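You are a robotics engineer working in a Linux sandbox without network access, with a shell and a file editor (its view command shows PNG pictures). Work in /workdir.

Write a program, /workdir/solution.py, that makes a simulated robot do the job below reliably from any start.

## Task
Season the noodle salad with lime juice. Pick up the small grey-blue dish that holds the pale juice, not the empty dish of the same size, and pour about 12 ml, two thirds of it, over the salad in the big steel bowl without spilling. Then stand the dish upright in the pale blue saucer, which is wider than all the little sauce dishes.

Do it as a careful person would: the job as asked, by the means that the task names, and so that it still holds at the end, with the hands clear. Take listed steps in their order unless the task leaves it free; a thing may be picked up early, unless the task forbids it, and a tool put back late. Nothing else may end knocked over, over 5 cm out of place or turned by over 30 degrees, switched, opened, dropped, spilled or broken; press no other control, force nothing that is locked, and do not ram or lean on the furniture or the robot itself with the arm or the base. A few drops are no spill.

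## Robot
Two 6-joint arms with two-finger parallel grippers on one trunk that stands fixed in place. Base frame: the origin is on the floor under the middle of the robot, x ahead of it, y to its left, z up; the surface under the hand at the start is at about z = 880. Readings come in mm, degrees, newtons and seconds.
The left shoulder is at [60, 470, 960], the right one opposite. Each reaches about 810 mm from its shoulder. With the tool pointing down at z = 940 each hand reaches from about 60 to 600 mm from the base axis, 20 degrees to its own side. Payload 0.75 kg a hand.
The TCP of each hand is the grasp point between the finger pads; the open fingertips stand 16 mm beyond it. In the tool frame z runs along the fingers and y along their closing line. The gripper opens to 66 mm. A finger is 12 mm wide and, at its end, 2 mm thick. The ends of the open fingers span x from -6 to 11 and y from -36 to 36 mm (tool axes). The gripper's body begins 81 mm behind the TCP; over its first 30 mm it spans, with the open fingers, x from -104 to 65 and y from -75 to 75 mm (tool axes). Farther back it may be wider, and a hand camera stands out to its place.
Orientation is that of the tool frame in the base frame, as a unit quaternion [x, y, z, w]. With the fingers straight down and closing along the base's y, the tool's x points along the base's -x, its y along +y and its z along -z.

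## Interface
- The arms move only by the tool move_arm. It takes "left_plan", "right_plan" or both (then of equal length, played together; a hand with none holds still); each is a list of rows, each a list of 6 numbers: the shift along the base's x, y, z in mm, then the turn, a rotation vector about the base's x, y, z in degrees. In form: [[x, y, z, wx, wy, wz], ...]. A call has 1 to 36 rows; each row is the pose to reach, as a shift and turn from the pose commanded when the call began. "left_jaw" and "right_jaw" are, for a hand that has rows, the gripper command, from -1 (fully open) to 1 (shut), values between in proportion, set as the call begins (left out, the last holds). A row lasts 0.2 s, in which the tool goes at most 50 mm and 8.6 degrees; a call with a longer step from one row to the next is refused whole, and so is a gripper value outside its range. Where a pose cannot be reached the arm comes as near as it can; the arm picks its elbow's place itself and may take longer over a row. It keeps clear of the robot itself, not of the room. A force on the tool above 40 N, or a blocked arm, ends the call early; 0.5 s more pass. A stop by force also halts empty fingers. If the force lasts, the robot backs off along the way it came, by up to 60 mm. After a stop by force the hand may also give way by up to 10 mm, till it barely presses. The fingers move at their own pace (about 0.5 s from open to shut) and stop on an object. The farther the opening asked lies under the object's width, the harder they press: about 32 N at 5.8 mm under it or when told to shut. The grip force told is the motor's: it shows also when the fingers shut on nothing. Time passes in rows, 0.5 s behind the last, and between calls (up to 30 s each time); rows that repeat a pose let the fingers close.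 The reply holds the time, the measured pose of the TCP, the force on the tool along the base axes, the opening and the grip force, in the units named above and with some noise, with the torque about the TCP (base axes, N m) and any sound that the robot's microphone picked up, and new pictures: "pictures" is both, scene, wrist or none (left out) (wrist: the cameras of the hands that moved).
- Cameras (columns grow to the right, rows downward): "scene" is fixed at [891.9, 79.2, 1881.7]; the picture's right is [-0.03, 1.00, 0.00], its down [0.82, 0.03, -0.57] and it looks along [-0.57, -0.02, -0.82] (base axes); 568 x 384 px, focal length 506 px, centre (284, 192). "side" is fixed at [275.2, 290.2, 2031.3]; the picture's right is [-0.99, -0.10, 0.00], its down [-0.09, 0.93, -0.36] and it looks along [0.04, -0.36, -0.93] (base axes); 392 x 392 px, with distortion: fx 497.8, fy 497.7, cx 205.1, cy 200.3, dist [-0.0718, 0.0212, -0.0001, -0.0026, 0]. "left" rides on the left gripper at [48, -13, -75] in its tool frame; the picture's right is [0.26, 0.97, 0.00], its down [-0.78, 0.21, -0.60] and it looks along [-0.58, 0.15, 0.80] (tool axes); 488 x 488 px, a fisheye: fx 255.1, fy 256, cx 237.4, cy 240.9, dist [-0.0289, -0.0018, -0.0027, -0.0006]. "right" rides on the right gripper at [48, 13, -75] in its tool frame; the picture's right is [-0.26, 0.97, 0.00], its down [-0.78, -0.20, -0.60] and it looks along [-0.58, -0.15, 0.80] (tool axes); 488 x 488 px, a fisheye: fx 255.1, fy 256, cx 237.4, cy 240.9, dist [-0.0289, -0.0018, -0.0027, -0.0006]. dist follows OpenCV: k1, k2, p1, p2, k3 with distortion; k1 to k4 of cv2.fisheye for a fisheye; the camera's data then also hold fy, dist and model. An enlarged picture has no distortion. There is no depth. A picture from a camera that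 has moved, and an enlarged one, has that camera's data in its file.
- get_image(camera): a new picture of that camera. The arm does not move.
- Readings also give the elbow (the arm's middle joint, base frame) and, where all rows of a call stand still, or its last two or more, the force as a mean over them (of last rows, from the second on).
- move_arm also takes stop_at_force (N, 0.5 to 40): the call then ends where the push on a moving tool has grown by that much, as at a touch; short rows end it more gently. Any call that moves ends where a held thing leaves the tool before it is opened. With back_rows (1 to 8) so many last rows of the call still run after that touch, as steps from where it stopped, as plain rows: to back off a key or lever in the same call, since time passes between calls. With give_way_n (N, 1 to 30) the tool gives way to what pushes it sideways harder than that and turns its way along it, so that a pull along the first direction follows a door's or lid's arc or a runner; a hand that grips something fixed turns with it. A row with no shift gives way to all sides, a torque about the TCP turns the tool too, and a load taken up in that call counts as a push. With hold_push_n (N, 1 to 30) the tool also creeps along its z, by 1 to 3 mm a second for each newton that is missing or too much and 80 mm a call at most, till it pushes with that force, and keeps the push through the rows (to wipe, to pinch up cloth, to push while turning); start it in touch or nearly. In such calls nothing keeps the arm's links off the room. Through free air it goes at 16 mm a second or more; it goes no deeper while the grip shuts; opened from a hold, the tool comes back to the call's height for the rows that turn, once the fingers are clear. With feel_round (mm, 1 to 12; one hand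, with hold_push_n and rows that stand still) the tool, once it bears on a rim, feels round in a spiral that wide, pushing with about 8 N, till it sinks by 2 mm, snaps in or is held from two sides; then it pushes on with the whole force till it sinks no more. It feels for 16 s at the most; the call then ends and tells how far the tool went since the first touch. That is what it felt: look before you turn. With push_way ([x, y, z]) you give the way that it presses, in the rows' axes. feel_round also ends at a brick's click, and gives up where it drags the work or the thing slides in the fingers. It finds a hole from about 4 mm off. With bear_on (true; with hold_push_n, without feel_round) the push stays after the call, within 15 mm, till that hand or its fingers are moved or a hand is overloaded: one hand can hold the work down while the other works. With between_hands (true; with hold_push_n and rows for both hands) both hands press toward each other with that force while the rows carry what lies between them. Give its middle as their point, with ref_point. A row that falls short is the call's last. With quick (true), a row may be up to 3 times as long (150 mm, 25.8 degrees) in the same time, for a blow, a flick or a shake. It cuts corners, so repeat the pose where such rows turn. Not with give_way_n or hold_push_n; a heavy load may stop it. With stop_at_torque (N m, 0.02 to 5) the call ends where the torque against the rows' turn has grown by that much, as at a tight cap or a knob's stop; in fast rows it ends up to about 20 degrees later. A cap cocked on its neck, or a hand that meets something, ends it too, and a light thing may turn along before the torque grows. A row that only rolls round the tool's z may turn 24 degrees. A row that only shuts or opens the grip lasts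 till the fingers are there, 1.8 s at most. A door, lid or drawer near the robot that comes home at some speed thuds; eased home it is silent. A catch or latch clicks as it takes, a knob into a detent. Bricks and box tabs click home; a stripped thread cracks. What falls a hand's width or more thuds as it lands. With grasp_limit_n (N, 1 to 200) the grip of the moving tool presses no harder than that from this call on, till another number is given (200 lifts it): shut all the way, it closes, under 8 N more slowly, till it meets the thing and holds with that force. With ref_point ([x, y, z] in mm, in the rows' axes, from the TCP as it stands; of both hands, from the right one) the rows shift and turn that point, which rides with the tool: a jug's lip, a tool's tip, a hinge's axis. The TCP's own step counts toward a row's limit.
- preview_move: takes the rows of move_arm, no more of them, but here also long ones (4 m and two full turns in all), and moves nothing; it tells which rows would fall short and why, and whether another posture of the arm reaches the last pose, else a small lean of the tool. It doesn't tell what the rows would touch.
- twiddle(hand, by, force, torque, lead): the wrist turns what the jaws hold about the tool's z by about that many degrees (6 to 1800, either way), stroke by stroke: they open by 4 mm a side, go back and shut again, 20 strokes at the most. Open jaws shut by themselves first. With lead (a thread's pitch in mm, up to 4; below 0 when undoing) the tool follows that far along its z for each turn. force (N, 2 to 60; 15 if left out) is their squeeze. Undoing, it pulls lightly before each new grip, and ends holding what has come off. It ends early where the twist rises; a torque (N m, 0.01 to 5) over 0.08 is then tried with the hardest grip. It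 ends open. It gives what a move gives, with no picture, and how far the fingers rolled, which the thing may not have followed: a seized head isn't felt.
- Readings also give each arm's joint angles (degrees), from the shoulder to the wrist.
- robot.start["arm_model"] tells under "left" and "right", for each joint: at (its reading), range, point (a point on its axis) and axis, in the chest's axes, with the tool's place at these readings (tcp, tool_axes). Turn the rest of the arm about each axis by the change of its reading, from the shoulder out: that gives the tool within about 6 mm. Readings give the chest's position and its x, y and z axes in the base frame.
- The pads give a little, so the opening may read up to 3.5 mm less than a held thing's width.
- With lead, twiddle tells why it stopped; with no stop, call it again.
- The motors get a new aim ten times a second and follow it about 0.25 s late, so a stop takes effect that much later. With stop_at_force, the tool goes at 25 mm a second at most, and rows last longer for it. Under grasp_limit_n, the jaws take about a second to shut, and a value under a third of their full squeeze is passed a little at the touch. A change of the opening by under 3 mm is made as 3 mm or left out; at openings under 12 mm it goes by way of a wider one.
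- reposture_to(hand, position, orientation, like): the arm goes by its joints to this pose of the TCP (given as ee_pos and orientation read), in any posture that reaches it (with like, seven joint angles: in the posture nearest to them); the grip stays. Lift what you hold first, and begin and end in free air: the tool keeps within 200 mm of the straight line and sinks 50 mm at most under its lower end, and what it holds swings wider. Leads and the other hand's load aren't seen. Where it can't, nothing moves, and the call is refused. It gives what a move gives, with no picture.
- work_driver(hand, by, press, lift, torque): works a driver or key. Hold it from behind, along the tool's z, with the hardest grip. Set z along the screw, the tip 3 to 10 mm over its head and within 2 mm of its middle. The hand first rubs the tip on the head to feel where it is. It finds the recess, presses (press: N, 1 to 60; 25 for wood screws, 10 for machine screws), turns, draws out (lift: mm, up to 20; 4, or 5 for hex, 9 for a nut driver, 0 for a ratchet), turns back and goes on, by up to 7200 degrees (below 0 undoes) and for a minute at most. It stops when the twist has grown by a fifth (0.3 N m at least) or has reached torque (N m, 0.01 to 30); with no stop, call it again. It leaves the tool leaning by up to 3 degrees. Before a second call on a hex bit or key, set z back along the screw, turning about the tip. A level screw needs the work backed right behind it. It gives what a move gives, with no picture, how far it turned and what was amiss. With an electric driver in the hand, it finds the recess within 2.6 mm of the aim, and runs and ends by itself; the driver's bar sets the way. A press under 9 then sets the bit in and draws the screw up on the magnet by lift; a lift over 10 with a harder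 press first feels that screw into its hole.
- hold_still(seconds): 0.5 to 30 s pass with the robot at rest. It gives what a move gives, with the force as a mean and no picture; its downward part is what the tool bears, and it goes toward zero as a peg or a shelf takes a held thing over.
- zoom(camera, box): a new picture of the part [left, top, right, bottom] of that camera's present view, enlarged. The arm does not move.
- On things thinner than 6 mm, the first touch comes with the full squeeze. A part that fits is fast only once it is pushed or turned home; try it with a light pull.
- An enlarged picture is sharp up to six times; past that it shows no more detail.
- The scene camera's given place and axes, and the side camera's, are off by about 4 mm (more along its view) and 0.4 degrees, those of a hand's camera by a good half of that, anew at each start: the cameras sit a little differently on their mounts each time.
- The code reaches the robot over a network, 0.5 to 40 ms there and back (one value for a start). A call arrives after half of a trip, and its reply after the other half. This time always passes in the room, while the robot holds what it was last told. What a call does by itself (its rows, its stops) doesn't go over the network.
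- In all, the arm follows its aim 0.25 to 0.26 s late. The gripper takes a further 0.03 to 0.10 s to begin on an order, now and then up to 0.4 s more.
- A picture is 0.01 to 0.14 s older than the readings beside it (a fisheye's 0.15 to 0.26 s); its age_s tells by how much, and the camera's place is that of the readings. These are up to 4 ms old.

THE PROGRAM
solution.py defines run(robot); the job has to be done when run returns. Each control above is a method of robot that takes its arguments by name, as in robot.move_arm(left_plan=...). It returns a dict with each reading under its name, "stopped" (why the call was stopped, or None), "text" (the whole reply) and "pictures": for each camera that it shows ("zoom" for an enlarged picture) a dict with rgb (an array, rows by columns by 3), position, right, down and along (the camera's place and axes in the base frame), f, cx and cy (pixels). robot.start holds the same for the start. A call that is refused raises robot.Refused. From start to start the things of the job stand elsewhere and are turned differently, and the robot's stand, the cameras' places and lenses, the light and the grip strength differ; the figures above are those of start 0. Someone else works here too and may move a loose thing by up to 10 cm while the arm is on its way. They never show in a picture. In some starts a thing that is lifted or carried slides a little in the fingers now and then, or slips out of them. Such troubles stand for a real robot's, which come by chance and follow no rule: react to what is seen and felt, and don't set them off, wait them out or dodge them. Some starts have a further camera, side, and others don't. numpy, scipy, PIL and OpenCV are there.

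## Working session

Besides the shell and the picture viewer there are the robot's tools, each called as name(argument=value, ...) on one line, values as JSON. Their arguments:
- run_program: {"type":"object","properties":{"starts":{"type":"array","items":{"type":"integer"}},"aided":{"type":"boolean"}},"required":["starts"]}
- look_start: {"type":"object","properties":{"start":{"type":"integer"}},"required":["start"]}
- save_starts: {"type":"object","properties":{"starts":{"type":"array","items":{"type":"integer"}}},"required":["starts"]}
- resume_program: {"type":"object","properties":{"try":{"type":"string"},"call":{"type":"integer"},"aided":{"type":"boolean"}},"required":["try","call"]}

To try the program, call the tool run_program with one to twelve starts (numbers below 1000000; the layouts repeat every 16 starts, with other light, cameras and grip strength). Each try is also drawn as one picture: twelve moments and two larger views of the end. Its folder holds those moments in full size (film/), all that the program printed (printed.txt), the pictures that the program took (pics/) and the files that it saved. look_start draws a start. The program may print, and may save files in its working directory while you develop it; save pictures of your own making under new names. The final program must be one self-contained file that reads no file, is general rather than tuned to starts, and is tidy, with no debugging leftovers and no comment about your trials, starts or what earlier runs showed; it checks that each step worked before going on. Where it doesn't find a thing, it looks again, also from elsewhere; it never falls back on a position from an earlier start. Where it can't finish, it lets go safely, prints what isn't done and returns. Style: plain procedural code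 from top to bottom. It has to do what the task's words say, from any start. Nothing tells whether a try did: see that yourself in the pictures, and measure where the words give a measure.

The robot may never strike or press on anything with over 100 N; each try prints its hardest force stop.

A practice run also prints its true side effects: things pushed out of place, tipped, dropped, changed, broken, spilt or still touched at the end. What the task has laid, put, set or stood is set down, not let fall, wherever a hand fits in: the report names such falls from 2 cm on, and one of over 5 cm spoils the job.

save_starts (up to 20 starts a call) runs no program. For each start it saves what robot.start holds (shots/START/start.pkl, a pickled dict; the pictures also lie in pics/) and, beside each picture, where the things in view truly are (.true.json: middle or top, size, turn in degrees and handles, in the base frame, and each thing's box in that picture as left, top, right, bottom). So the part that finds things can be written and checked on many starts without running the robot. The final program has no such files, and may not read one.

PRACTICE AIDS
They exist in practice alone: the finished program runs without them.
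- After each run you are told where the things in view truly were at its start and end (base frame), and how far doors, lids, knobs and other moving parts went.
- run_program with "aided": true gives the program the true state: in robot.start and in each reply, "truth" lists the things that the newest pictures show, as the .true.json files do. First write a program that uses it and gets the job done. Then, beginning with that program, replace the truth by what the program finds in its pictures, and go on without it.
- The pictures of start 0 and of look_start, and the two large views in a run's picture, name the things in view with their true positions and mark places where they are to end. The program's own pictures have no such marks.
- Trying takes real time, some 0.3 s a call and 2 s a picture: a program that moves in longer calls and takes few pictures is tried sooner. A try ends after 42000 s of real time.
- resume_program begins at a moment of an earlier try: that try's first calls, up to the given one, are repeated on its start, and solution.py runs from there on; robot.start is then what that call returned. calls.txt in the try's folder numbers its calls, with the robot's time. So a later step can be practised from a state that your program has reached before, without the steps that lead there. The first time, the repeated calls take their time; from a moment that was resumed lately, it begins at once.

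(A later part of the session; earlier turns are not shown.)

run_program(starts=[139,140,141,142,143,144,145,146,147,148,149,150], aided=true)

```text
start 139: the program ran to its end; ended at 112 s after 94 calls; force stops 0; side effects: something was spilt; picture: runs/024_start139/film.png
truly, at the start (base frame, mm): grey-blue dish of lime juice middle [482.0, -290.0, 893.0], turned 88.0 degrees; big steel salad bowl middle [410.0, 20.0, 929.0], turned -90.0 degrees; saucer top [605.0, -269.0, 884.0], turned -90.0 degrees; slice of tomato middle [357.0, -58.0, 926.0], turned -90.0 degrees; strip of chilli middle [335.0, -26.0, 918.0], turned -78.0 degrees; slice of tomato middle [363.0, -32.0, 914.0], turned -92.0 degrees; crumb of minced pork middle [411.0, -57.0, 911.0], turned -86.0 degrees; crumb of minced pork middle [422.0, -62.0, 914.0], turned -87.0 degrees; strip of chilli middle [419.0, -59.0, 909.0], turned -73.0 degrees; pinch of chopped herbs middle [378.0, -43.0, 903.0], turned -90.0 degrees; slice of tomato middle [385.0, -21.0, 917.0], turned -91.0 degrees; pinch of chopped herbs middle [354.0, -24.0, 903.0], turned -90.0 degrees; pinch of chopped herbs middle [416.0, -46.0, 903.0], turned -90.0 degrees; slice of tomato middle [335.0, 24.0, 921.0], turned -80.0 degrees; pinch of chopped herbs middle [333.0, 10.0, 917.0], turned -88.0 degrees; pinch of chopped herbs middle [395.0, -20.0, 903.0], turned -91.0 degrees
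truly, at the end (base frame, mm): grey-blue dish of lime juice middle [603.0, -271.0, 898.0], turned 7.0 degrees; big steel salad bowl middle [410.0, 20.0, 929.0], turned -90.0 degrees; saucer top [604.0, -270.0, 884.0], turned -92.0 degrees; pale blue saucer middle [604.0, -270.0, 891.0], turned -92.0 degrees; half onion middle [684.0, -165.0, 895.0], turned -90.0 degrees; strip of chilli middle [733.0, -268.0, 896.0], turned -88.0 degrees; lilac dish of chilli strips middle [734.0, -277.0, 890.0], turned -90.0 degrees; strip of chilli middle [740.0, -270.0, 895.0], turned -89.0 degrees; strip of chilli middle [757.0, -283.0, 901.0], turned -90.0 degrees; strip of chilli middle [757.0, -287.0, 899.0], turned -91.0 degrees; crumb of minced pork middle [421.0, -62.0, 914.0], turned -79.0 degrees; strip of chilli middle [419.0, -58.0, 910.0], turned -71.0 degrees; half onion middle [676.0, -74.0, 895.0], turned -90.0 degrees; crumb of minced pork middle [411.0, -56.0, 911.0], turned -85.0 degrees; pinch of chopped herbs middle [453.0, -39.0, 903.0], turned -89.0 degrees; crumb of minced pork middle [436.0, -37.0, 911.0], turned -78.0 degrees
mode 482 5 {'touch': False}
Poured about 58% of the juice over the salad.
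The dish stands in the saucer.

start 140: the program ran to its end; ended at 131 s after 107 calls; force stops 0; side effects: herbs was pushed out of place; picture: runs/024_start140/film.png
truly, at the start (base frame, mm): grey-blue dish of lime juice middle [464.0, -142.0, 893.0], turned 178.0 degrees; big steel salad bowl middle [410.0, 70.0, 929.0], turned -90.0 degrees; saucer top [605.0, -219.0, 884.0], turned -90.0 degrees; slice of tomato middle [357.0, -8.0, 926.0], turned -90.0 degrees; strip of chilli middle [335.0, 24.0, 918.0], turned -78.0 degrees; slice of tomato middle [363.0, 18.0, 914.0], turned -92.0 degrees; crumb of minced pork middle [422.0, -12.0, 914.0], turned -87.0 degrees; crumb of minced pork middle [411.0, -7.0, 911.0], turned -86.0 degrees; crumb of minced pork middle [402.0, -4.0, 910.0], turned -90.0 degrees; strip of chilli middle [419.0, -9.0, 909.0], turned -73.0 degrees; pinch of chopped herbs middle [378.0, 7.0, 903.0], turned -90.0 degrees; slice of tomato middle [385.0, 29.0, 917.0], turned -91.0 degrees; pinch of chopped herbs middle [354.0, 26.0, 903.0], turned -90.0 degrees; pinch of chopped herbs middle [416.0, 4.0, 903.0], turned -90.0 degrees; pinch of chopped herbs middle [395.0, 30.0, 903.0], turned -91.0 degrees; strip of chilli middle [420.0, 36.0, 913.0], turned -83.0 degrees
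truly, at the end (base frame, mm): grey-blue dish of lime juice middle [602.0, -221.0, 898.0], turned 101.0 degrees; big steel salad bowl middle [410.0, 70.0, 929.0], turned -90.0 degrees; saucer top [599.0, -222.0, 884.0], turned -91.0 degrees; pale blue saucer middle [599.0, -222.0, 891.0], turned -91.0 degrees; crumb of minced pork middle [475.0, -142.0, 882.0], turned 43.0 degrees; strip of chilli middle [733.0, -218.0, 896.0], turned -88.0 degrees; half onion middle [684.0, -115.0, 895.0], turned -90.0 degrees; lilac dish of chilli strips middle [734.0, -227.0, 890.0], turned -90.0 degrees; strip of chilli middle [740.0, -220.0, 895.0], turned -89.0 degrees; strip of chilli middle [757.0, -233.0, 901.0], turned -90.0 degrees; strip of chilli middle [757.0, -237.0, 899.0], turned -91.0 degrees; half onion middle [676.0, -24.0, 895.0], turned -90.0 degrees; pinch of chopped herbs middle [420.0, -10.0, 915.0], turned 137.0 degrees; red cutting mat middle [680.0, -14.0, 881.0], turned -92.0 degrees; pinch of chopped herbs middle [455.0, 12.0, 903.0], turned -87.0 degrees; strip of chilli middle [416.0, 5.0, 910.0], turned -8.0 degrees
mode 464 5 {'touch': True}
Poured about 55% of the juice over the salad.
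The dish stands in the saucer.

start 141: the program ran to its end; ended at 116 s after 97 calls; force stops 0; side effects: spilled 3 ml or g; something was spilt; picture: runs/024_start141/film.png
truly, at the start (base frame, mm): grey-blue dish of lime juice middle [432.0, -116.0, 893.0], turned 44.0 degrees; big steel salad bowl middle [360.0, 120.0, 929.0], turned -90.0 degrees; saucer top [555.0, -169.0, 884.0], turned -90.0 degrees; slice of tomato middle [307.0, 42.0, 926.0], turned -90.0 degrees; crumb of minced pork middle [372.0, 38.0, 914.0], turned -87.0 degrees; strip of chilli middle [369.0, 41.0, 909.0], turned -73.0 degrees; slice of tomato middle [313.0, 68.0, 914.0], turned -92.0 degrees; strip of chilli middle [285.0, 74.0, 918.0], turned -78.0 degrees; pinch of chopped herbs middle [328.0, 57.0, 903.0], turned -90.0 degrees; pinch of chopped herbs middle [366.0, 54.0, 903.0], turned -90.0 degrees; slice of tomato middle [335.0, 79.0, 917.0], turned -91.0 degrees; slice of tomato middle [357.0, 192.0, 915.0], turned -88.0 degrees; slice of tomato middle [350.0, 184.0, 919.0], turned -88.0 degrees; pinch of chopped herbs middle [304.0, 76.0, 903.0], turned -90.0 degrees; pale blue saucer middle [555.0, -169.0, 891.0], turned -90.0 degrees; pinch of chopped herbs middle [402.0, 62.0, 903.0], turned -90.0 degrees
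truly, at the end (base frame, mm): grey-blue dish of lime juice middle [555.0, -169.0, 898.0], turned -24.0 degrees; big steel salad bowl middle [360.0, 120.0, 929.0], turned -90.0 degrees; saucer top [555.0, -169.0, 884.0], turned -90.0 degrees; pale blue saucer middle [555.0, -169.0, 891.0], turned -90.0 degrees; strip of chilli middle [683.0, -168.0, 896.0], turned -88.0 degrees; half onion middle [634.0, -65.0, 895.0], turned -90.0 degrees; lilac dish of chilli strips middle [684.0, -177.0, 890.0], turned -90.0 degrees; strip of chilli middle [690.0, -170.0, 895.0], turned -89.0 degrees; strip of chilli middle [707.0, -183.0, 901.0], turned -90.0 degrees; strip of chilli middle [707.0, -187.0, 899.0], turned -91.0 degrees; crumb of minced pork middle [356.0, 32.0, 917.0], turned 53.0 degrees; half onion middle [626.0, 26.0, 895.0], turned -90.0 degrees; strip of chilli middle [356.0, 36.0, 916.0], turned 71.0 degrees; pinch of chopped herbs middle [366.0, 49.0, 914.0], turned -96.0 degrees; pinch of chopped herbs middle [404.0, 62.0, 903.0], turned -88.0 degrees; red cutting mat middle [630.0, 36.0, 881.0], turned -92.0 degrees
mode 432 5 {'touch': False}
Poured about 59% of the juice over the salad.
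The dish stands in the saucer.

start 142: the program ran to its end; ended at 128 s after 106 calls; force stops 0; side effects: something was spilt; picture: runs/024_start142/film.png
truly, at the start (base frame, mm): grey-blue dish of lime juice middle [405.0, -246.0, 893.0], turned -94.0 degrees; big steel salad bowl middle [410.0, 70.0, 929.0], turned -90.0 degrees; saucer top [605.0, -219.0, 884.0], turned -90.0 degrees; slice of tomato middle [357.0, -8.0, 926.0], turned -90.0 degrees; strip of chilli middle [335.0, 24.0, 918.0], turned -78.0 degrees; slice of tomato middle [363.0, 18.0, 914.0], turned -92.0 degrees; strip of chilli middle [419.0, -9.0, 909.0], turned -73.0 degrees; pinch of chopped herbs middle [378.0, 7.0, 903.0], turned -90.0 degrees; slice of tomato middle [385.0, 29.0, 917.0], turned -91.0 degrees; pinch of chopped herbs middle [416.0, 4.0, 903.0], turned -90.0 degrees; pinch of chopped herbs middle [354.0, 26.0, 903.0], turned -90.0 degrees; pinch of chopped herbs middle [395.0, 30.0, 903.0], turned -91.0 degrees; strip of chilli middle [420.0, 36.0, 913.0], turned -83.0 degrees; slice of tomato middle [335.0, 74.0, 921.0], turned -80.0 degrees; pinch of chopped herbs middle [333.0, 60.0, 917.0], turned -88.0 degrees; forkful of glass noodles with pork middle [372.0, 30.0, 892.0], turned -90.0 degrees
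truly, at the end (base frame, mm): grey-blue dish of lime juice middle [607.0, -218.0, 898.0], turned -164.0 degrees; big steel salad bowl middle [408.0, 69.0, 929.0], turned -89.0 degrees; saucer top [605.0, -219.0, 884.0], turned -90.0 degrees; pale blue saucer middle [605.0, -219.0, 891.0], turned -90.0 degrees; half onion middle [684.0, -115.0, 895.0], turned -90.0 degrees; strip of chilli middle [733.0, -218.0, 896.0], turned -88.0 degrees; lilac dish of chilli strips middle [734.0, -227.0, 890.0], turned -90.0 degrees; strip of chilli middle [740.0, -220.0, 895.0], turned -89.0 degrees; strip of chilli middle [757.0, -233.0, 901.0], turned -90.0 degrees; strip of chilli middle [757.0, -237.0, 899.0], turned -91.0 degrees; crumb of minced pork middle [420.0, -13.0, 914.0], turned -80.0 degrees; half onion middle [676.0, -24.0, 895.0], turned -90.0 degrees; strip of chilli middle [418.0, -10.0, 909.0], turned -72.0 degrees; crumb of minced pork middle [411.0, -7.0, 911.0], turned -85.0 degrees; crumb of minced pork middle [431.0, 7.0, 911.0], turned -89.0 degrees; pinch of chopped herbs middle [451.0, 12.0, 903.0], turned -89.0 degrees
mode 405 5 {'touch': True}
Poured about 65% of the juice over the salad.
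The dish stands in the saucer.

start 143: the program ran to its end; ended at 106 s after 93 calls; force stops 0; side effects: something was spilt; picture: runs/024_start143/film.png
truly, at the start (base frame, mm): grey-blue dish of lime juice middle [327.0, -129.0, 893.0], turned 133.0 degrees; big steel salad bowl middle [410.0, 70.0, 929.0], turned -90.0 degrees; saucer top [605.0, -219.0, 884.0], turned -90.0 degrees; slice of tomato middle [357.0, -8.0, 926.0], turned -90.0 degrees; strip of chilli middle [335.0, 24.0, 918.0], turned -78.0 degrees; crumb of minced pork middle [422.0, -12.0, 914.0], turned -87.0 degrees; slice of tomato middle [363.0, 18.0, 914.0], turned -92.0 degrees; crumb of minced pork middle [411.0, -7.0, 911.0], turned -86.0 degrees; crumb of minced pork middle [402.0, -4.0, 910.0], turned -90.0 degrees; strip of chilli middle [419.0, -9.0, 909.0], turned -73.0 degrees; pinch of chopped herbs middle [378.0, 7.0, 903.0], turned -90.0 degrees; slice of tomato middle [385.0, 29.0, 917.0], turned -91.0 degrees; pinch of chopped herbs middle [416.0, 4.0, 903.0], turned -90.0 degrees; pinch of chopped herbs middle [354.0, 26.0, 903.0], turned -90.0 degrees; pinch of chopped herbs middle [395.0, 30.0, 903.0], turned -91.0 degrees; strip of chilli middle [420.0, 36.0, 913.0], turned -83.0 degrees
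truly, at the end (base frame, mm): grey-blue dish of lime juice middle [604.0, -222.0, 898.0], turned 93.0 degrees; big steel salad bowl middle [410.0, 70.0, 929.0], turned -90.0 degrees; saucer top [602.0, -222.0, 884.0], turned -90.0 degrees; pale blue saucer middle [602.0, -222.0, 891.0], turned -90.0 degrees; strip of chilli middle [733.0, -218.0, 896.0], turned -88.0 degrees; half onion middle [684.0, -115.0, 895.0], turned -90.0 degrees; lilac dish of chilli strips middle [734.0, -227.0, 890.0], turned -90.0 degrees; strip of chilli middle [740.0, -220.0, 895.0], turned -89.0 degrees; strip of chilli middle [757.0, -233.0, 901.0], turned -90.0 degrees; strip of chilli middle [757.0, -237.0, 899.0], turned -91.0 degrees; half onion middle [676.0, -24.0, 895.0], turned -90.0 degrees; crumb of minced pork middle [422.0, -12.0, 914.0], turned -83.0 degrees; strip of chilli middle [419.0, -9.0, 909.0], turned -73.0 degrees; crumb of minced pork middle [412.0, -7.0, 911.0], turned -85.0 degrees; crumb of minced pork middle [432.0, 7.0, 911.0], turned -89.0 degrees; red cutting mat middle [680.0, -14.0, 881.0], turned -92.0 degrees
mode 327 -12 {'touch': False}
Poured about 63% of the juice over the salad.
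The dish stands in the saucer.

start 144: the program ran to its end; ended at 115 s after 95 calls; force stops 0; side effects: spilled 4 ml or g; something was spilt; picture: runs/024_start144/film.png
truly, at the start (base frame, mm): grey-blue dish of lime juice middle [340.0, -212.0, 893.0], turned 140.0 degrees; big steel salad bowl middle [360.0, 20.0, 929.0], turned -90.0 degrees; saucer top [555.0, -269.0, 884.0], turned -90.0 degrees; slice of tomato middle [307.0, -58.0, 926.0], turned -90.0 degrees; crumb of minced pork middle [372.0, -62.0, 914.0], turned -87.0 degrees; crumb of minced pork middle [361.0, -57.0, 911.0], turned -86.0 degrees; strip of chilli middle [369.0, -59.0, 909.0], turned -73.0 degrees; crumb of minced pork middle [352.0, -54.0, 910.0], turned -90.0 degrees; slice of tomato middle [313.0, -32.0, 914.0], turned -92.0 degrees; strip of chilli middle [285.0, -26.0, 918.0], turned -78.0 degrees; pinch of chopped herbs middle [328.0, -43.0, 903.0], turned -90.0 degrees; crumb of minced pork middle [382.0, -43.0, 911.0], turned -90.0 degrees; pinch of chopped herbs middle [366.0, -46.0, 903.0], turned -90.0 degrees; slice of tomato middle [335.0, -21.0, 917.0], turned -91.0 degrees; pinch of chopped herbs middle [304.0, -24.0, 903.0], turned -90.0 degrees; pinch of chopped herbs middle [402.0, -38.0, 903.0], turned -90.0 degrees
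truly, at the end (base frame, mm): grey-blue dish of lime juice middle [553.0, -270.0, 898.0], turned 92.0 degrees; big steel salad bowl middle [360.0, 20.0, 929.0], turned -90.0 degrees; saucer top [553.0, -271.0, 884.0], turned -90.0 degrees; pale blue saucer middle [553.0, -271.0, 891.0], turned -90.0 degrees; half onion middle [634.0, -165.0, 895.0], turned -90.0 degrees; strip of chilli middle [683.0, -268.0, 896.0], turned -88.0 degrees; lilac dish of chilli strips middle [684.0, -278.0, 890.0], turned -90.0 degrees; strip of chilli middle [690.0, -271.0, 895.0], turned -89.0 degrees; strip of chilli middle [707.0, -283.0, 901.0], turned -90.0 degrees; strip of chilli middle [707.0, -287.0, 899.0], turned -91.0 degrees; half onion middle [626.0, -74.0, 895.0], turned -90.0 degrees; strip of chilli middle [376.0, -55.0, 910.0], turned 0.0 degrees; crumb of minced pork middle [364.0, -62.0, 911.0], turned -168.0 degrees; pinch of chopped herbs middle [407.0, -37.0, 903.0], turned -87.0 degrees; crumb of minced pork middle [407.0, -28.0, 911.0], turned 59.0 degrees; red cutting mat middle [630.0, -64.0, 881.0], turned -92.0 degrees
truly, parts that move: top drawer slides from 0 (shut) to 475 (open) mm: 0 at the start, 0 to 0 on the way, 0 at the end
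mode 340 5 {'touch': False}
Poured about 62% of the juice over the salad.
The dish stands in the saucer.

start 145: the program ran to its end; ended at 175 s after 149 calls; force stops 0; side effects: something was spilt; picture: runs/024_start145/film.png
truly, at the start (base frame, mm): grey-blue dish of lime juice middle [329.0, -220.0, 893.0], turned -17.0 degrees; big steel salad bowl middle [360.0, 170.0, 929.0], turned -90.0 degrees; saucer top [555.0, -119.0, 884.0], turned -90.0 degrees; slice of tomato middle [357.0, 242.0, 915.0], turned -88.0 degrees; slice of tomato middle [350.0, 234.0, 919.0], turned -88.0 degrees; strip of chilli middle [391.0, 238.0, 917.0], turned -85.0 degrees; pinch of chopped herbs middle [352.0, 237.0, 903.0], turned -90.0 degrees; strip of chilli middle [347.0, 219.0, 916.0], turned -74.0 degrees; strip of chilli middle [397.0, 233.0, 916.0], turned -82.0 degrees; pinch of chopped herbs middle [314.0, 227.0, 910.0], turned -89.0 degrees; strip of chilli middle [381.0, 224.0, 919.0], turned -81.0 degrees; slice of tomato middle [388.0, 228.0, 911.0], turned -93.0 degrees; slice of tomato middle [355.0, 215.0, 910.0], turned -90.0 degrees; strip of chilli middle [389.0, 215.0, 917.0], turned -97.0 degrees; pinch of chopped herbs middle [392.0, 232.0, 903.0], turned -90.0 degrees; strip of chilli middle [356.0, 208.0, 914.0], turned -92.0 degrees
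truly, at the end (base frame, mm): grey-blue dish of lime juice middle [555.0, -118.0, 898.0], turned -67.0 degrees; big steel salad bowl middle [360.0, 170.0, 929.0], turned -90.0 degrees; saucer top [555.0, -119.0, 884.0], turned -90.0 degrees; pale blue saucer middle [555.0, -119.0, 891.0], turned -90.0 degrees; strip of chilli middle [683.0, -118.0, 896.0], turned -88.0 degrees; lilac dish of chilli strips middle [684.0, -128.0, 890.0], turned -90.0 degrees; strip of chilli middle [690.0, -121.0, 895.0], turned -89.0 degrees; half onion middle [634.0, -15.0, 895.0], turned -90.0 degrees; strip of chilli middle [707.0, -133.0, 901.0], turned -90.0 degrees; strip of chilli middle [707.0, -137.0, 899.0], turned -91.0 degrees; half onion middle [626.0, 76.0, 895.0], turned -90.0 degrees; crumb of minced pork middle [369.0, 91.0, 910.0], turned -96.0 degrees; strip of chilli middle [369.0, 100.0, 909.0], turned -51.0 degrees; red cutting mat middle [630.0, 86.0, 881.0], turned -92.0 degrees; pinch of chopped herbs middle [404.0, 112.0, 903.0], turned -89.0 degrees; crumb of minced pork middle [353.0, 97.0, 910.0], turned -67.0 degrees
mode 329 -12 {'touch': False}
Poured about 63% of the juice over the salad.
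The dish stands in the saucer.

start 146: the program ran to its end; ended at 111 s after 95 calls; force stops 0; side effects: something was spilt; picture: runs/024_start146/film.png
truly, at the start (base frame, mm): grey-blue dish of lime juice middle [396.0, -143.0, 893.0], turned -139.0 degrees; big steel salad bowl middle [410.0, 70.0, 929.0], turned -90.0 degrees; saucer top [605.0, -219.0, 884.0], turned -90.0 degrees; slice of tomato middle [357.0, -8.0, 926.0], turned -90.0 degrees; strip of chilli middle [335.0, 24.0, 918.0], turned -78.0 degrees; slice of tomato middle [363.0, 18.0, 914.0], turned -92.0 degrees; strip of chilli middle [419.0, -9.0, 909.0], turned -73.0 degrees; pinch of chopped herbs middle [378.0, 7.0, 903.0], turned -90.0 degrees; slice of tomato middle [385.0, 29.0, 917.0], turned -91.0 degrees; pinch of chopped herbs middle [416.0, 4.0, 903.0], turned -90.0 degrees; pinch of chopped herbs middle [354.0, 26.0, 903.0], turned -90.0 degrees; pinch of chopped herbs middle [395.0, 30.0, 903.0], turned -91.0 degrees; strip of chilli middle [420.0, 36.0, 913.0], turned -83.0 degrees; slice of tomato middle [335.0, 74.0, 921.0], turned -80.0 degrees; pinch of chopped herbs middle [333.0, 60.0, 917.0], turned -88.0 degrees; pinch of chopped herbs middle [452.0, 12.0, 903.0], turned -90.0 degrees
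truly, at the end (base frame, mm): grey-blue dish of lime juice middle [602.0, -218.0, 898.0], turned 160.0 degrees; big steel salad bowl middle [410.0, 70.0, 929.0], turned -90.0 degrees; saucer top [601.0, -221.0, 884.0], turned -90.0 degrees; pale blue saucer middle [601.0, -221.0, 891.0], turned -90.0 degrees; half onion middle [684.0, -115.0, 895.0], turned -90.0 degrees; strip of chilli middle [733.0, -218.0, 896.0], turned -88.0 degrees; lilac dish of chilli strips middle [734.0, -227.0, 890.0], turned -90.0 degrees; strip of chilli middle [740.0, -220.0, 895.0], turned -89.0 degrees; strip of chilli middle [757.0, -233.0, 901.0], turned -90.0 degrees; strip of chilli middle [757.0, -237.0, 899.0], turned -91.0 degrees; crumb of minced pork middle [422.0, -10.0, 912.0], turned -59.0 degrees; half onion middle [676.0, -24.0, 895.0], turned -90.0 degrees; strip of chilli middle [421.0, -4.0, 909.0], turned -69.0 degrees; top drawer middle [489.0, -115.0, 764.0], slid to 0.0 (shut 0.0, open 475.0); strip of chilli middle [456.0, 19.0, 909.0], turned -175.0 degrees; pinch of chopped herbs middle [453.0, 12.0, 903.0], turned -91.0 degrees
truly, parts that move: top drawer slides from 0 (shut) to 475 (open) mm: 0 at the start, 0 to 0 on the way, 0 at the end
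mode 396 -12 {'touch': False}
Poured about 65% of the juice over the salad.
The dish stands in the saucer.

start 147: the program ran to its end; ended at 146 s after 126 calls; force stops 0; side effects: spilled 3 ml or g; something was spilt; picture: runs/024_start147/film.png
truly, at the start (base frame, mm): grey-blue dish of lime juice middle [419.0, -222.0, 893.0], turned 57.0 degrees; big steel salad bowl middle [360.0, 20.0, 929.0], turned -90.0 degrees; saucer top [555.0, -269.0, 884.0], turned -90.0 degrees; slice of tomato middle [307.0, -58.0, 926.0], turned -90.0 degrees; strip of chilli middle [369.0, -59.0, 909.0], turned -73.0 degrees; slice of tomato middle [313.0, -32.0, 914.0], turned -92.0 degrees; strip of chilli middle [285.0, -26.0, 918.0], turned -78.0 degrees; pinch of chopped herbs middle [328.0, -43.0, 903.0], turned -90.0 degrees; pinch of chopped herbs middle [366.0, -46.0, 903.0], turned -90.0 degrees; slice of tomato middle [335.0, -21.0, 917.0], turned -91.0 degrees; pinch of chopped herbs middle [304.0, -24.0, 903.0], turned -90.0 degrees; pinch of chopped herbs middle [402.0, -38.0, 903.0], turned -90.0 degrees; pinch of chopped herbs middle [345.0, -20.0, 903.0], turned -91.0 degrees; strip of chilli middle [370.0, -14.0, 913.0], turned -83.0 degrees; pale blue saucer middle [555.0, -269.0, 891.0], turned -90.0 degrees; strip of chilli middle [391.0, -6.0, 922.0], turned -90.0 degrees
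truly, at the end (base frame, mm): grey-blue dish of lime juice middle [555.0, -270.0, 898.0], turned -16.0 degrees; big steel salad bowl middle [360.0, 20.0, 929.0], turned -90.0 degrees; saucer top [553.0, -270.0, 884.0], turned -90.0 degrees; pale blue saucer middle [553.0, -270.0, 891.0], turned -90.0 degrees; half onion middle [634.0, -165.0, 895.0], turned -90.0 degrees; strip of chilli middle [683.0, -268.0, 896.0], turned -88.0 degrees; lilac dish of chilli strips middle [684.0, -278.0, 890.0], turned -90.0 degrees; strip of chilli middle [690.0, -271.0, 895.0], turned -89.0 degrees; strip of chilli middle [707.0, -283.0, 901.0], turned -90.0 degrees; strip of chilli middle [707.0, -287.0, 899.0], turned -91.0 degrees; crumb of minced pork middle [373.0, -62.0, 910.0], turned 63.0 degrees; half onion middle [626.0, -74.0, 895.0], turned -90.0 degrees; strip of chilli middle [370.0, -57.0, 911.0], turned 23.0 degrees; crumb of minced pork middle [363.0, -61.0, 910.0], turned 101.0 degrees; pinch of chopped herbs middle [407.0, -35.0, 903.0], turned -87.0 degrees; pinch of chopped herbs middle [371.0, -43.0, 907.0], turned -91.0 degrees
mode 419 5 {'touch': False}
Poured about 59% of the juice over the salad.
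The dish stands in the saucer.

start 148: the program ran to its end; ended at 131 s after 106 calls; force stops 0; side effects: spilled 3 ml or g; something was spilt; picture: runs/024_start148/film.png
truly, at the start (base frame, mm): grey-blue dish of lime juice middle [351.0, -346.0, 893.0], turned 131.0 degrees; big steel salad bowl middle [360.0, 20.0, 929.0], turned -90.0 degrees; saucer top [555.0, -269.0, 884.0], turned -90.0 degrees; slice of tomato middle [307.0, -58.0, 926.0], turned -90.0 degrees; strip of chilli middle [369.0, -59.0, 909.0], turned -73.0 degrees; slice of tomato middle [313.0, -32.0, 914.0], turned -92.0 degrees; strip of chilli middle [285.0, -26.0, 918.0], turned -78.0 degrees; pinch of chopped herbs middle [328.0, -43.0, 903.0], turned -90.0 degrees; pinch of chopped herbs middle [366.0, -46.0, 903.0], turned -90.0 degrees; slice of tomato middle [335.0, -21.0, 917.0], turned -91.0 degrees; pinch of chopped herbs middle [304.0, -24.0, 903.0], turned -90.0 degrees; pale blue saucer middle [555.0, -269.0, 891.0], turned -90.0 degrees; pinch of chopped herbs middle [402.0, -38.0, 903.0], turned -90.0 degrees; pinch of chopped herbs middle [345.0, -20.0, 903.0], turned -91.0 degrees; strip of chilli middle [370.0, -14.0, 913.0], turned -83.0 degrees; crumb of minced pork middle [289.0, -3.0, 910.0], turned -89.0 degrees
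truly, at the end (base frame, mm): grey-blue dish of lime juice middle [552.0, -271.0, 898.0], turned 65.0 degrees; big steel salad bowl middle [360.0, 20.0, 929.0], turned -90.0 degrees; saucer top [552.0, -271.0, 884.0], turned -91.0 degrees; pale blue saucer middle [552.0, -271.0, 891.0], turned -91.0 degrees; half onion middle [634.0, -165.0, 895.0], turned -90.0 degrees; strip of chilli middle [683.0, -268.0, 896.0], turned -88.0 degrees; lilac dish of chilli strips middle [684.0, -278.0, 890.0], turned -90.0 degrees; strip of chilli middle [690.0, -271.0, 895.0], turned -89.0 degrees; strip of chilli middle [707.0, -283.0, 901.0], turned -90.0 degrees; strip of chilli middle [707.0, -287.0, 899.0], turned -91.0 degrees; strip of chilli middle [362.0, -68.0, 916.0], turned -20.0 degrees; half onion middle [626.0, -74.0, 895.0], turned -90.0 degrees; pinch of chopped herbs middle [368.0, -51.0, 912.0], turned 7.0 degrees; pinch of chopped herbs middle [405.0, -39.0, 904.0], turned -90.0 degrees; red cutting mat middle [630.0, -64.0, 881.0], turned -92.0 degrees; slice of tomato middle [311.0, -55.0, 921.0], turned -78.0 degrees
mode 351 5 {'touch': True}
Poured about 59% of the juice over the salad.
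The dish stands in the saucer.

start 149: the program ran to its end; ended at 163 s after 134 calls; force stops 0; side effects: something was spilt; picture: runs/024_start149/film.png
truly, at the start (base frame, mm): grey-blue dish of lime juice middle [335.0, -281.0, 893.0], turned -12.0 degrees; big steel salad bowl middle [360.0, 20.0, 929.0], turned -90.0 degrees; saucer top [555.0, -269.0, 884.0], turned -90.0 degrees; slice of tomato middle [307.0, -58.0, 926.0], turned -90.0 degrees; crumb of minced pork middle [372.0, -62.0, 914.0], turned -87.0 degrees; crumb of minced pork middle [361.0, -57.0, 911.0], turned -86.0 degrees; crumb of minced pork middle [352.0, -54.0, 910.0], turned -90.0 degrees; strip of chilli middle [369.0, -59.0, 909.0], turned -73.0 degrees; slice of tomato middle [313.0, -32.0, 914.0], turned -92.0 degrees; strip of chilli middle [285.0, -26.0, 918.0], turned -78.0 degrees; pinch of chopped herbs middle [328.0, -43.0, 903.0], turned -90.0 degrees; pinch of chopped herbs middle [366.0, -46.0, 903.0], turned -90.0 degrees; crumb of minced pork middle [382.0, -43.0, 911.0], turned -90.0 degrees; slice of tomato middle [335.0, -21.0, 917.0], turned -91.0 degrees; pale blue saucer middle [555.0, -269.0, 891.0], turned -90.0 degrees; pinch of chopped herbs middle [304.0, -24.0, 903.0], turned -90.0 degrees
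truly, at the end (base frame, mm): grey-blue dish of lime juice middle [552.0, -269.0, 898.0], turned -79.0 degrees; big steel salad bowl middle [360.0, 20.0, 929.0], turned -90.0 degrees; saucer top [555.0, -269.0, 884.0], turned -90.0 degrees; pale blue saucer middle [555.0, -269.0, 891.0], turned -90.0 degrees; half onion middle [634.0, -165.0, 895.0], turned -90.0 degrees; strip of chilli middle [683.0, -268.0, 896.0], turned -88.0 degrees; lilac dish of chilli strips middle [684.0, -278.0, 890.0], turned -90.0 degrees; strip of chilli middle [690.0, -271.0, 895.0], turned -89.0 degrees; strip of chilli middle [707.0, -283.0, 901.0], turned -90.0 degrees; strip of chilli middle [707.0, -287.0, 899.0], turned -91.0 degrees; crumb of minced pork middle [375.0, -60.0, 912.0], turned -80.0 degrees; strip of chilli middle [370.0, -54.0, 910.0], turned -57.0 degrees; half onion middle [626.0, -74.0, 895.0], turned -90.0 degrees; crumb of minced pork middle [362.0, -53.0, 911.0], turned -101.0 degrees; strip of chilli middle [403.0, -35.0, 910.0], turned 74.0 degrees; crumb of minced pork middle [388.0, -39.0, 911.0], turned -31.0 degrees
mode 335 -12 {'touch': False}
Poured about 64% of the juice over the salad.
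The dish stands in the saucer.

start 150: the program ran to its end; ended at 203 s after 168 calls; force stops 0; side effects: something was spilt; picture: runs/024_start150/film.png
truly, at the start (base frame, mm): grey-blue dish of lime juice middle [321.0, -335.0, 893.0], turned -172.0 degrees; big steel salad bowl middle [360.0, 20.0, 929.0], turned -90.0 degrees; saucer top [555.0, -269.0, 884.0], turned -90.0 degrees; slice of tomato middle [307.0, -58.0, 926.0], turned -90.0 degrees; crumb of minced pork middle [372.0, -62.0, 914.0], turned -87.0 degrees; crumb of minced pork middle [361.0, -57.0, 911.0], turned -86.0 degrees; strip of chilli middle [369.0, -59.0, 909.0], turned -73.0 degrees; crumb of minced pork middle [352.0, -54.0, 910.0], turned -90.0 degrees; slice of tomato middle [313.0, -32.0, 914.0], turned -92.0 degrees; strip of chilli middle [285.0, -26.0, 918.0], turned -78.0 degrees; pinch of chopped herbs middle [328.0, -43.0, 903.0], turned -90.0 degrees; pinch of chopped herbs middle [366.0, -46.0, 903.0], turned -90.0 degrees; crumb of minced pork middle [382.0, -43.0, 911.0], turned -90.0 degrees; slice of tomato middle [335.0, -21.0, 917.0], turned -91.0 degrees; pinch of chopped herbs middle [304.0, -24.0, 903.0], turned -90.0 degrees; pinch of chopped herbs middle [345.0, -20.0, 903.0], turned -91.0 degrees
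truly, at the end (base frame, mm): grey-blue dish of lime juice middle [555.0, -269.0, 898.0], turned 124.0 degrees; big steel salad bowl middle [360.0, 20.0, 929.0], turned -90.0 degrees; saucer top [555.0, -269.0, 884.0], turned -90.0 degrees; pale blue saucer middle [555.0, -269.0, 891.0], turned -90.0 degrees; half onion middle [634.0, -165.0, 895.0], turned -90.0 degrees; strip of chilli middle [683.0, -268.0, 896.0], turned -88.0 degrees; lilac dish of chilli strips middle [684.0, -277.0, 890.0], turned -90.0 degrees; strip of chilli middle [690.0, -270.0, 895.0], turned -89.0 degrees; strip of chilli middle [707.0, -283.0, 901.0], turned -90.0 degrees; strip of chilli middle [707.0, -287.0, 899.0], turned -91.0 degrees; crumb of minced pork middle [363.0, -63.0, 910.0], turned -115.0 degrees; half onion middle [626.0, -74.0, 895.0], turned -90.0 degrees; strip of chilli middle [358.0, -55.0, 909.0], turned -73.0 degrees; crumb of minced pork middle [368.0, -50.0, 911.0], turned 37.0 degrees; pinch of chopped herbs middle [405.0, -38.0, 903.0], turned -88.0 degrees; crumb of minced pork middle [351.0, -52.0, 910.0], turned -100.0 degrees
mode 321 5 {'touch': False}
Poured about 59% of the juice over the salad.
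The dish stands in the saucer.
```

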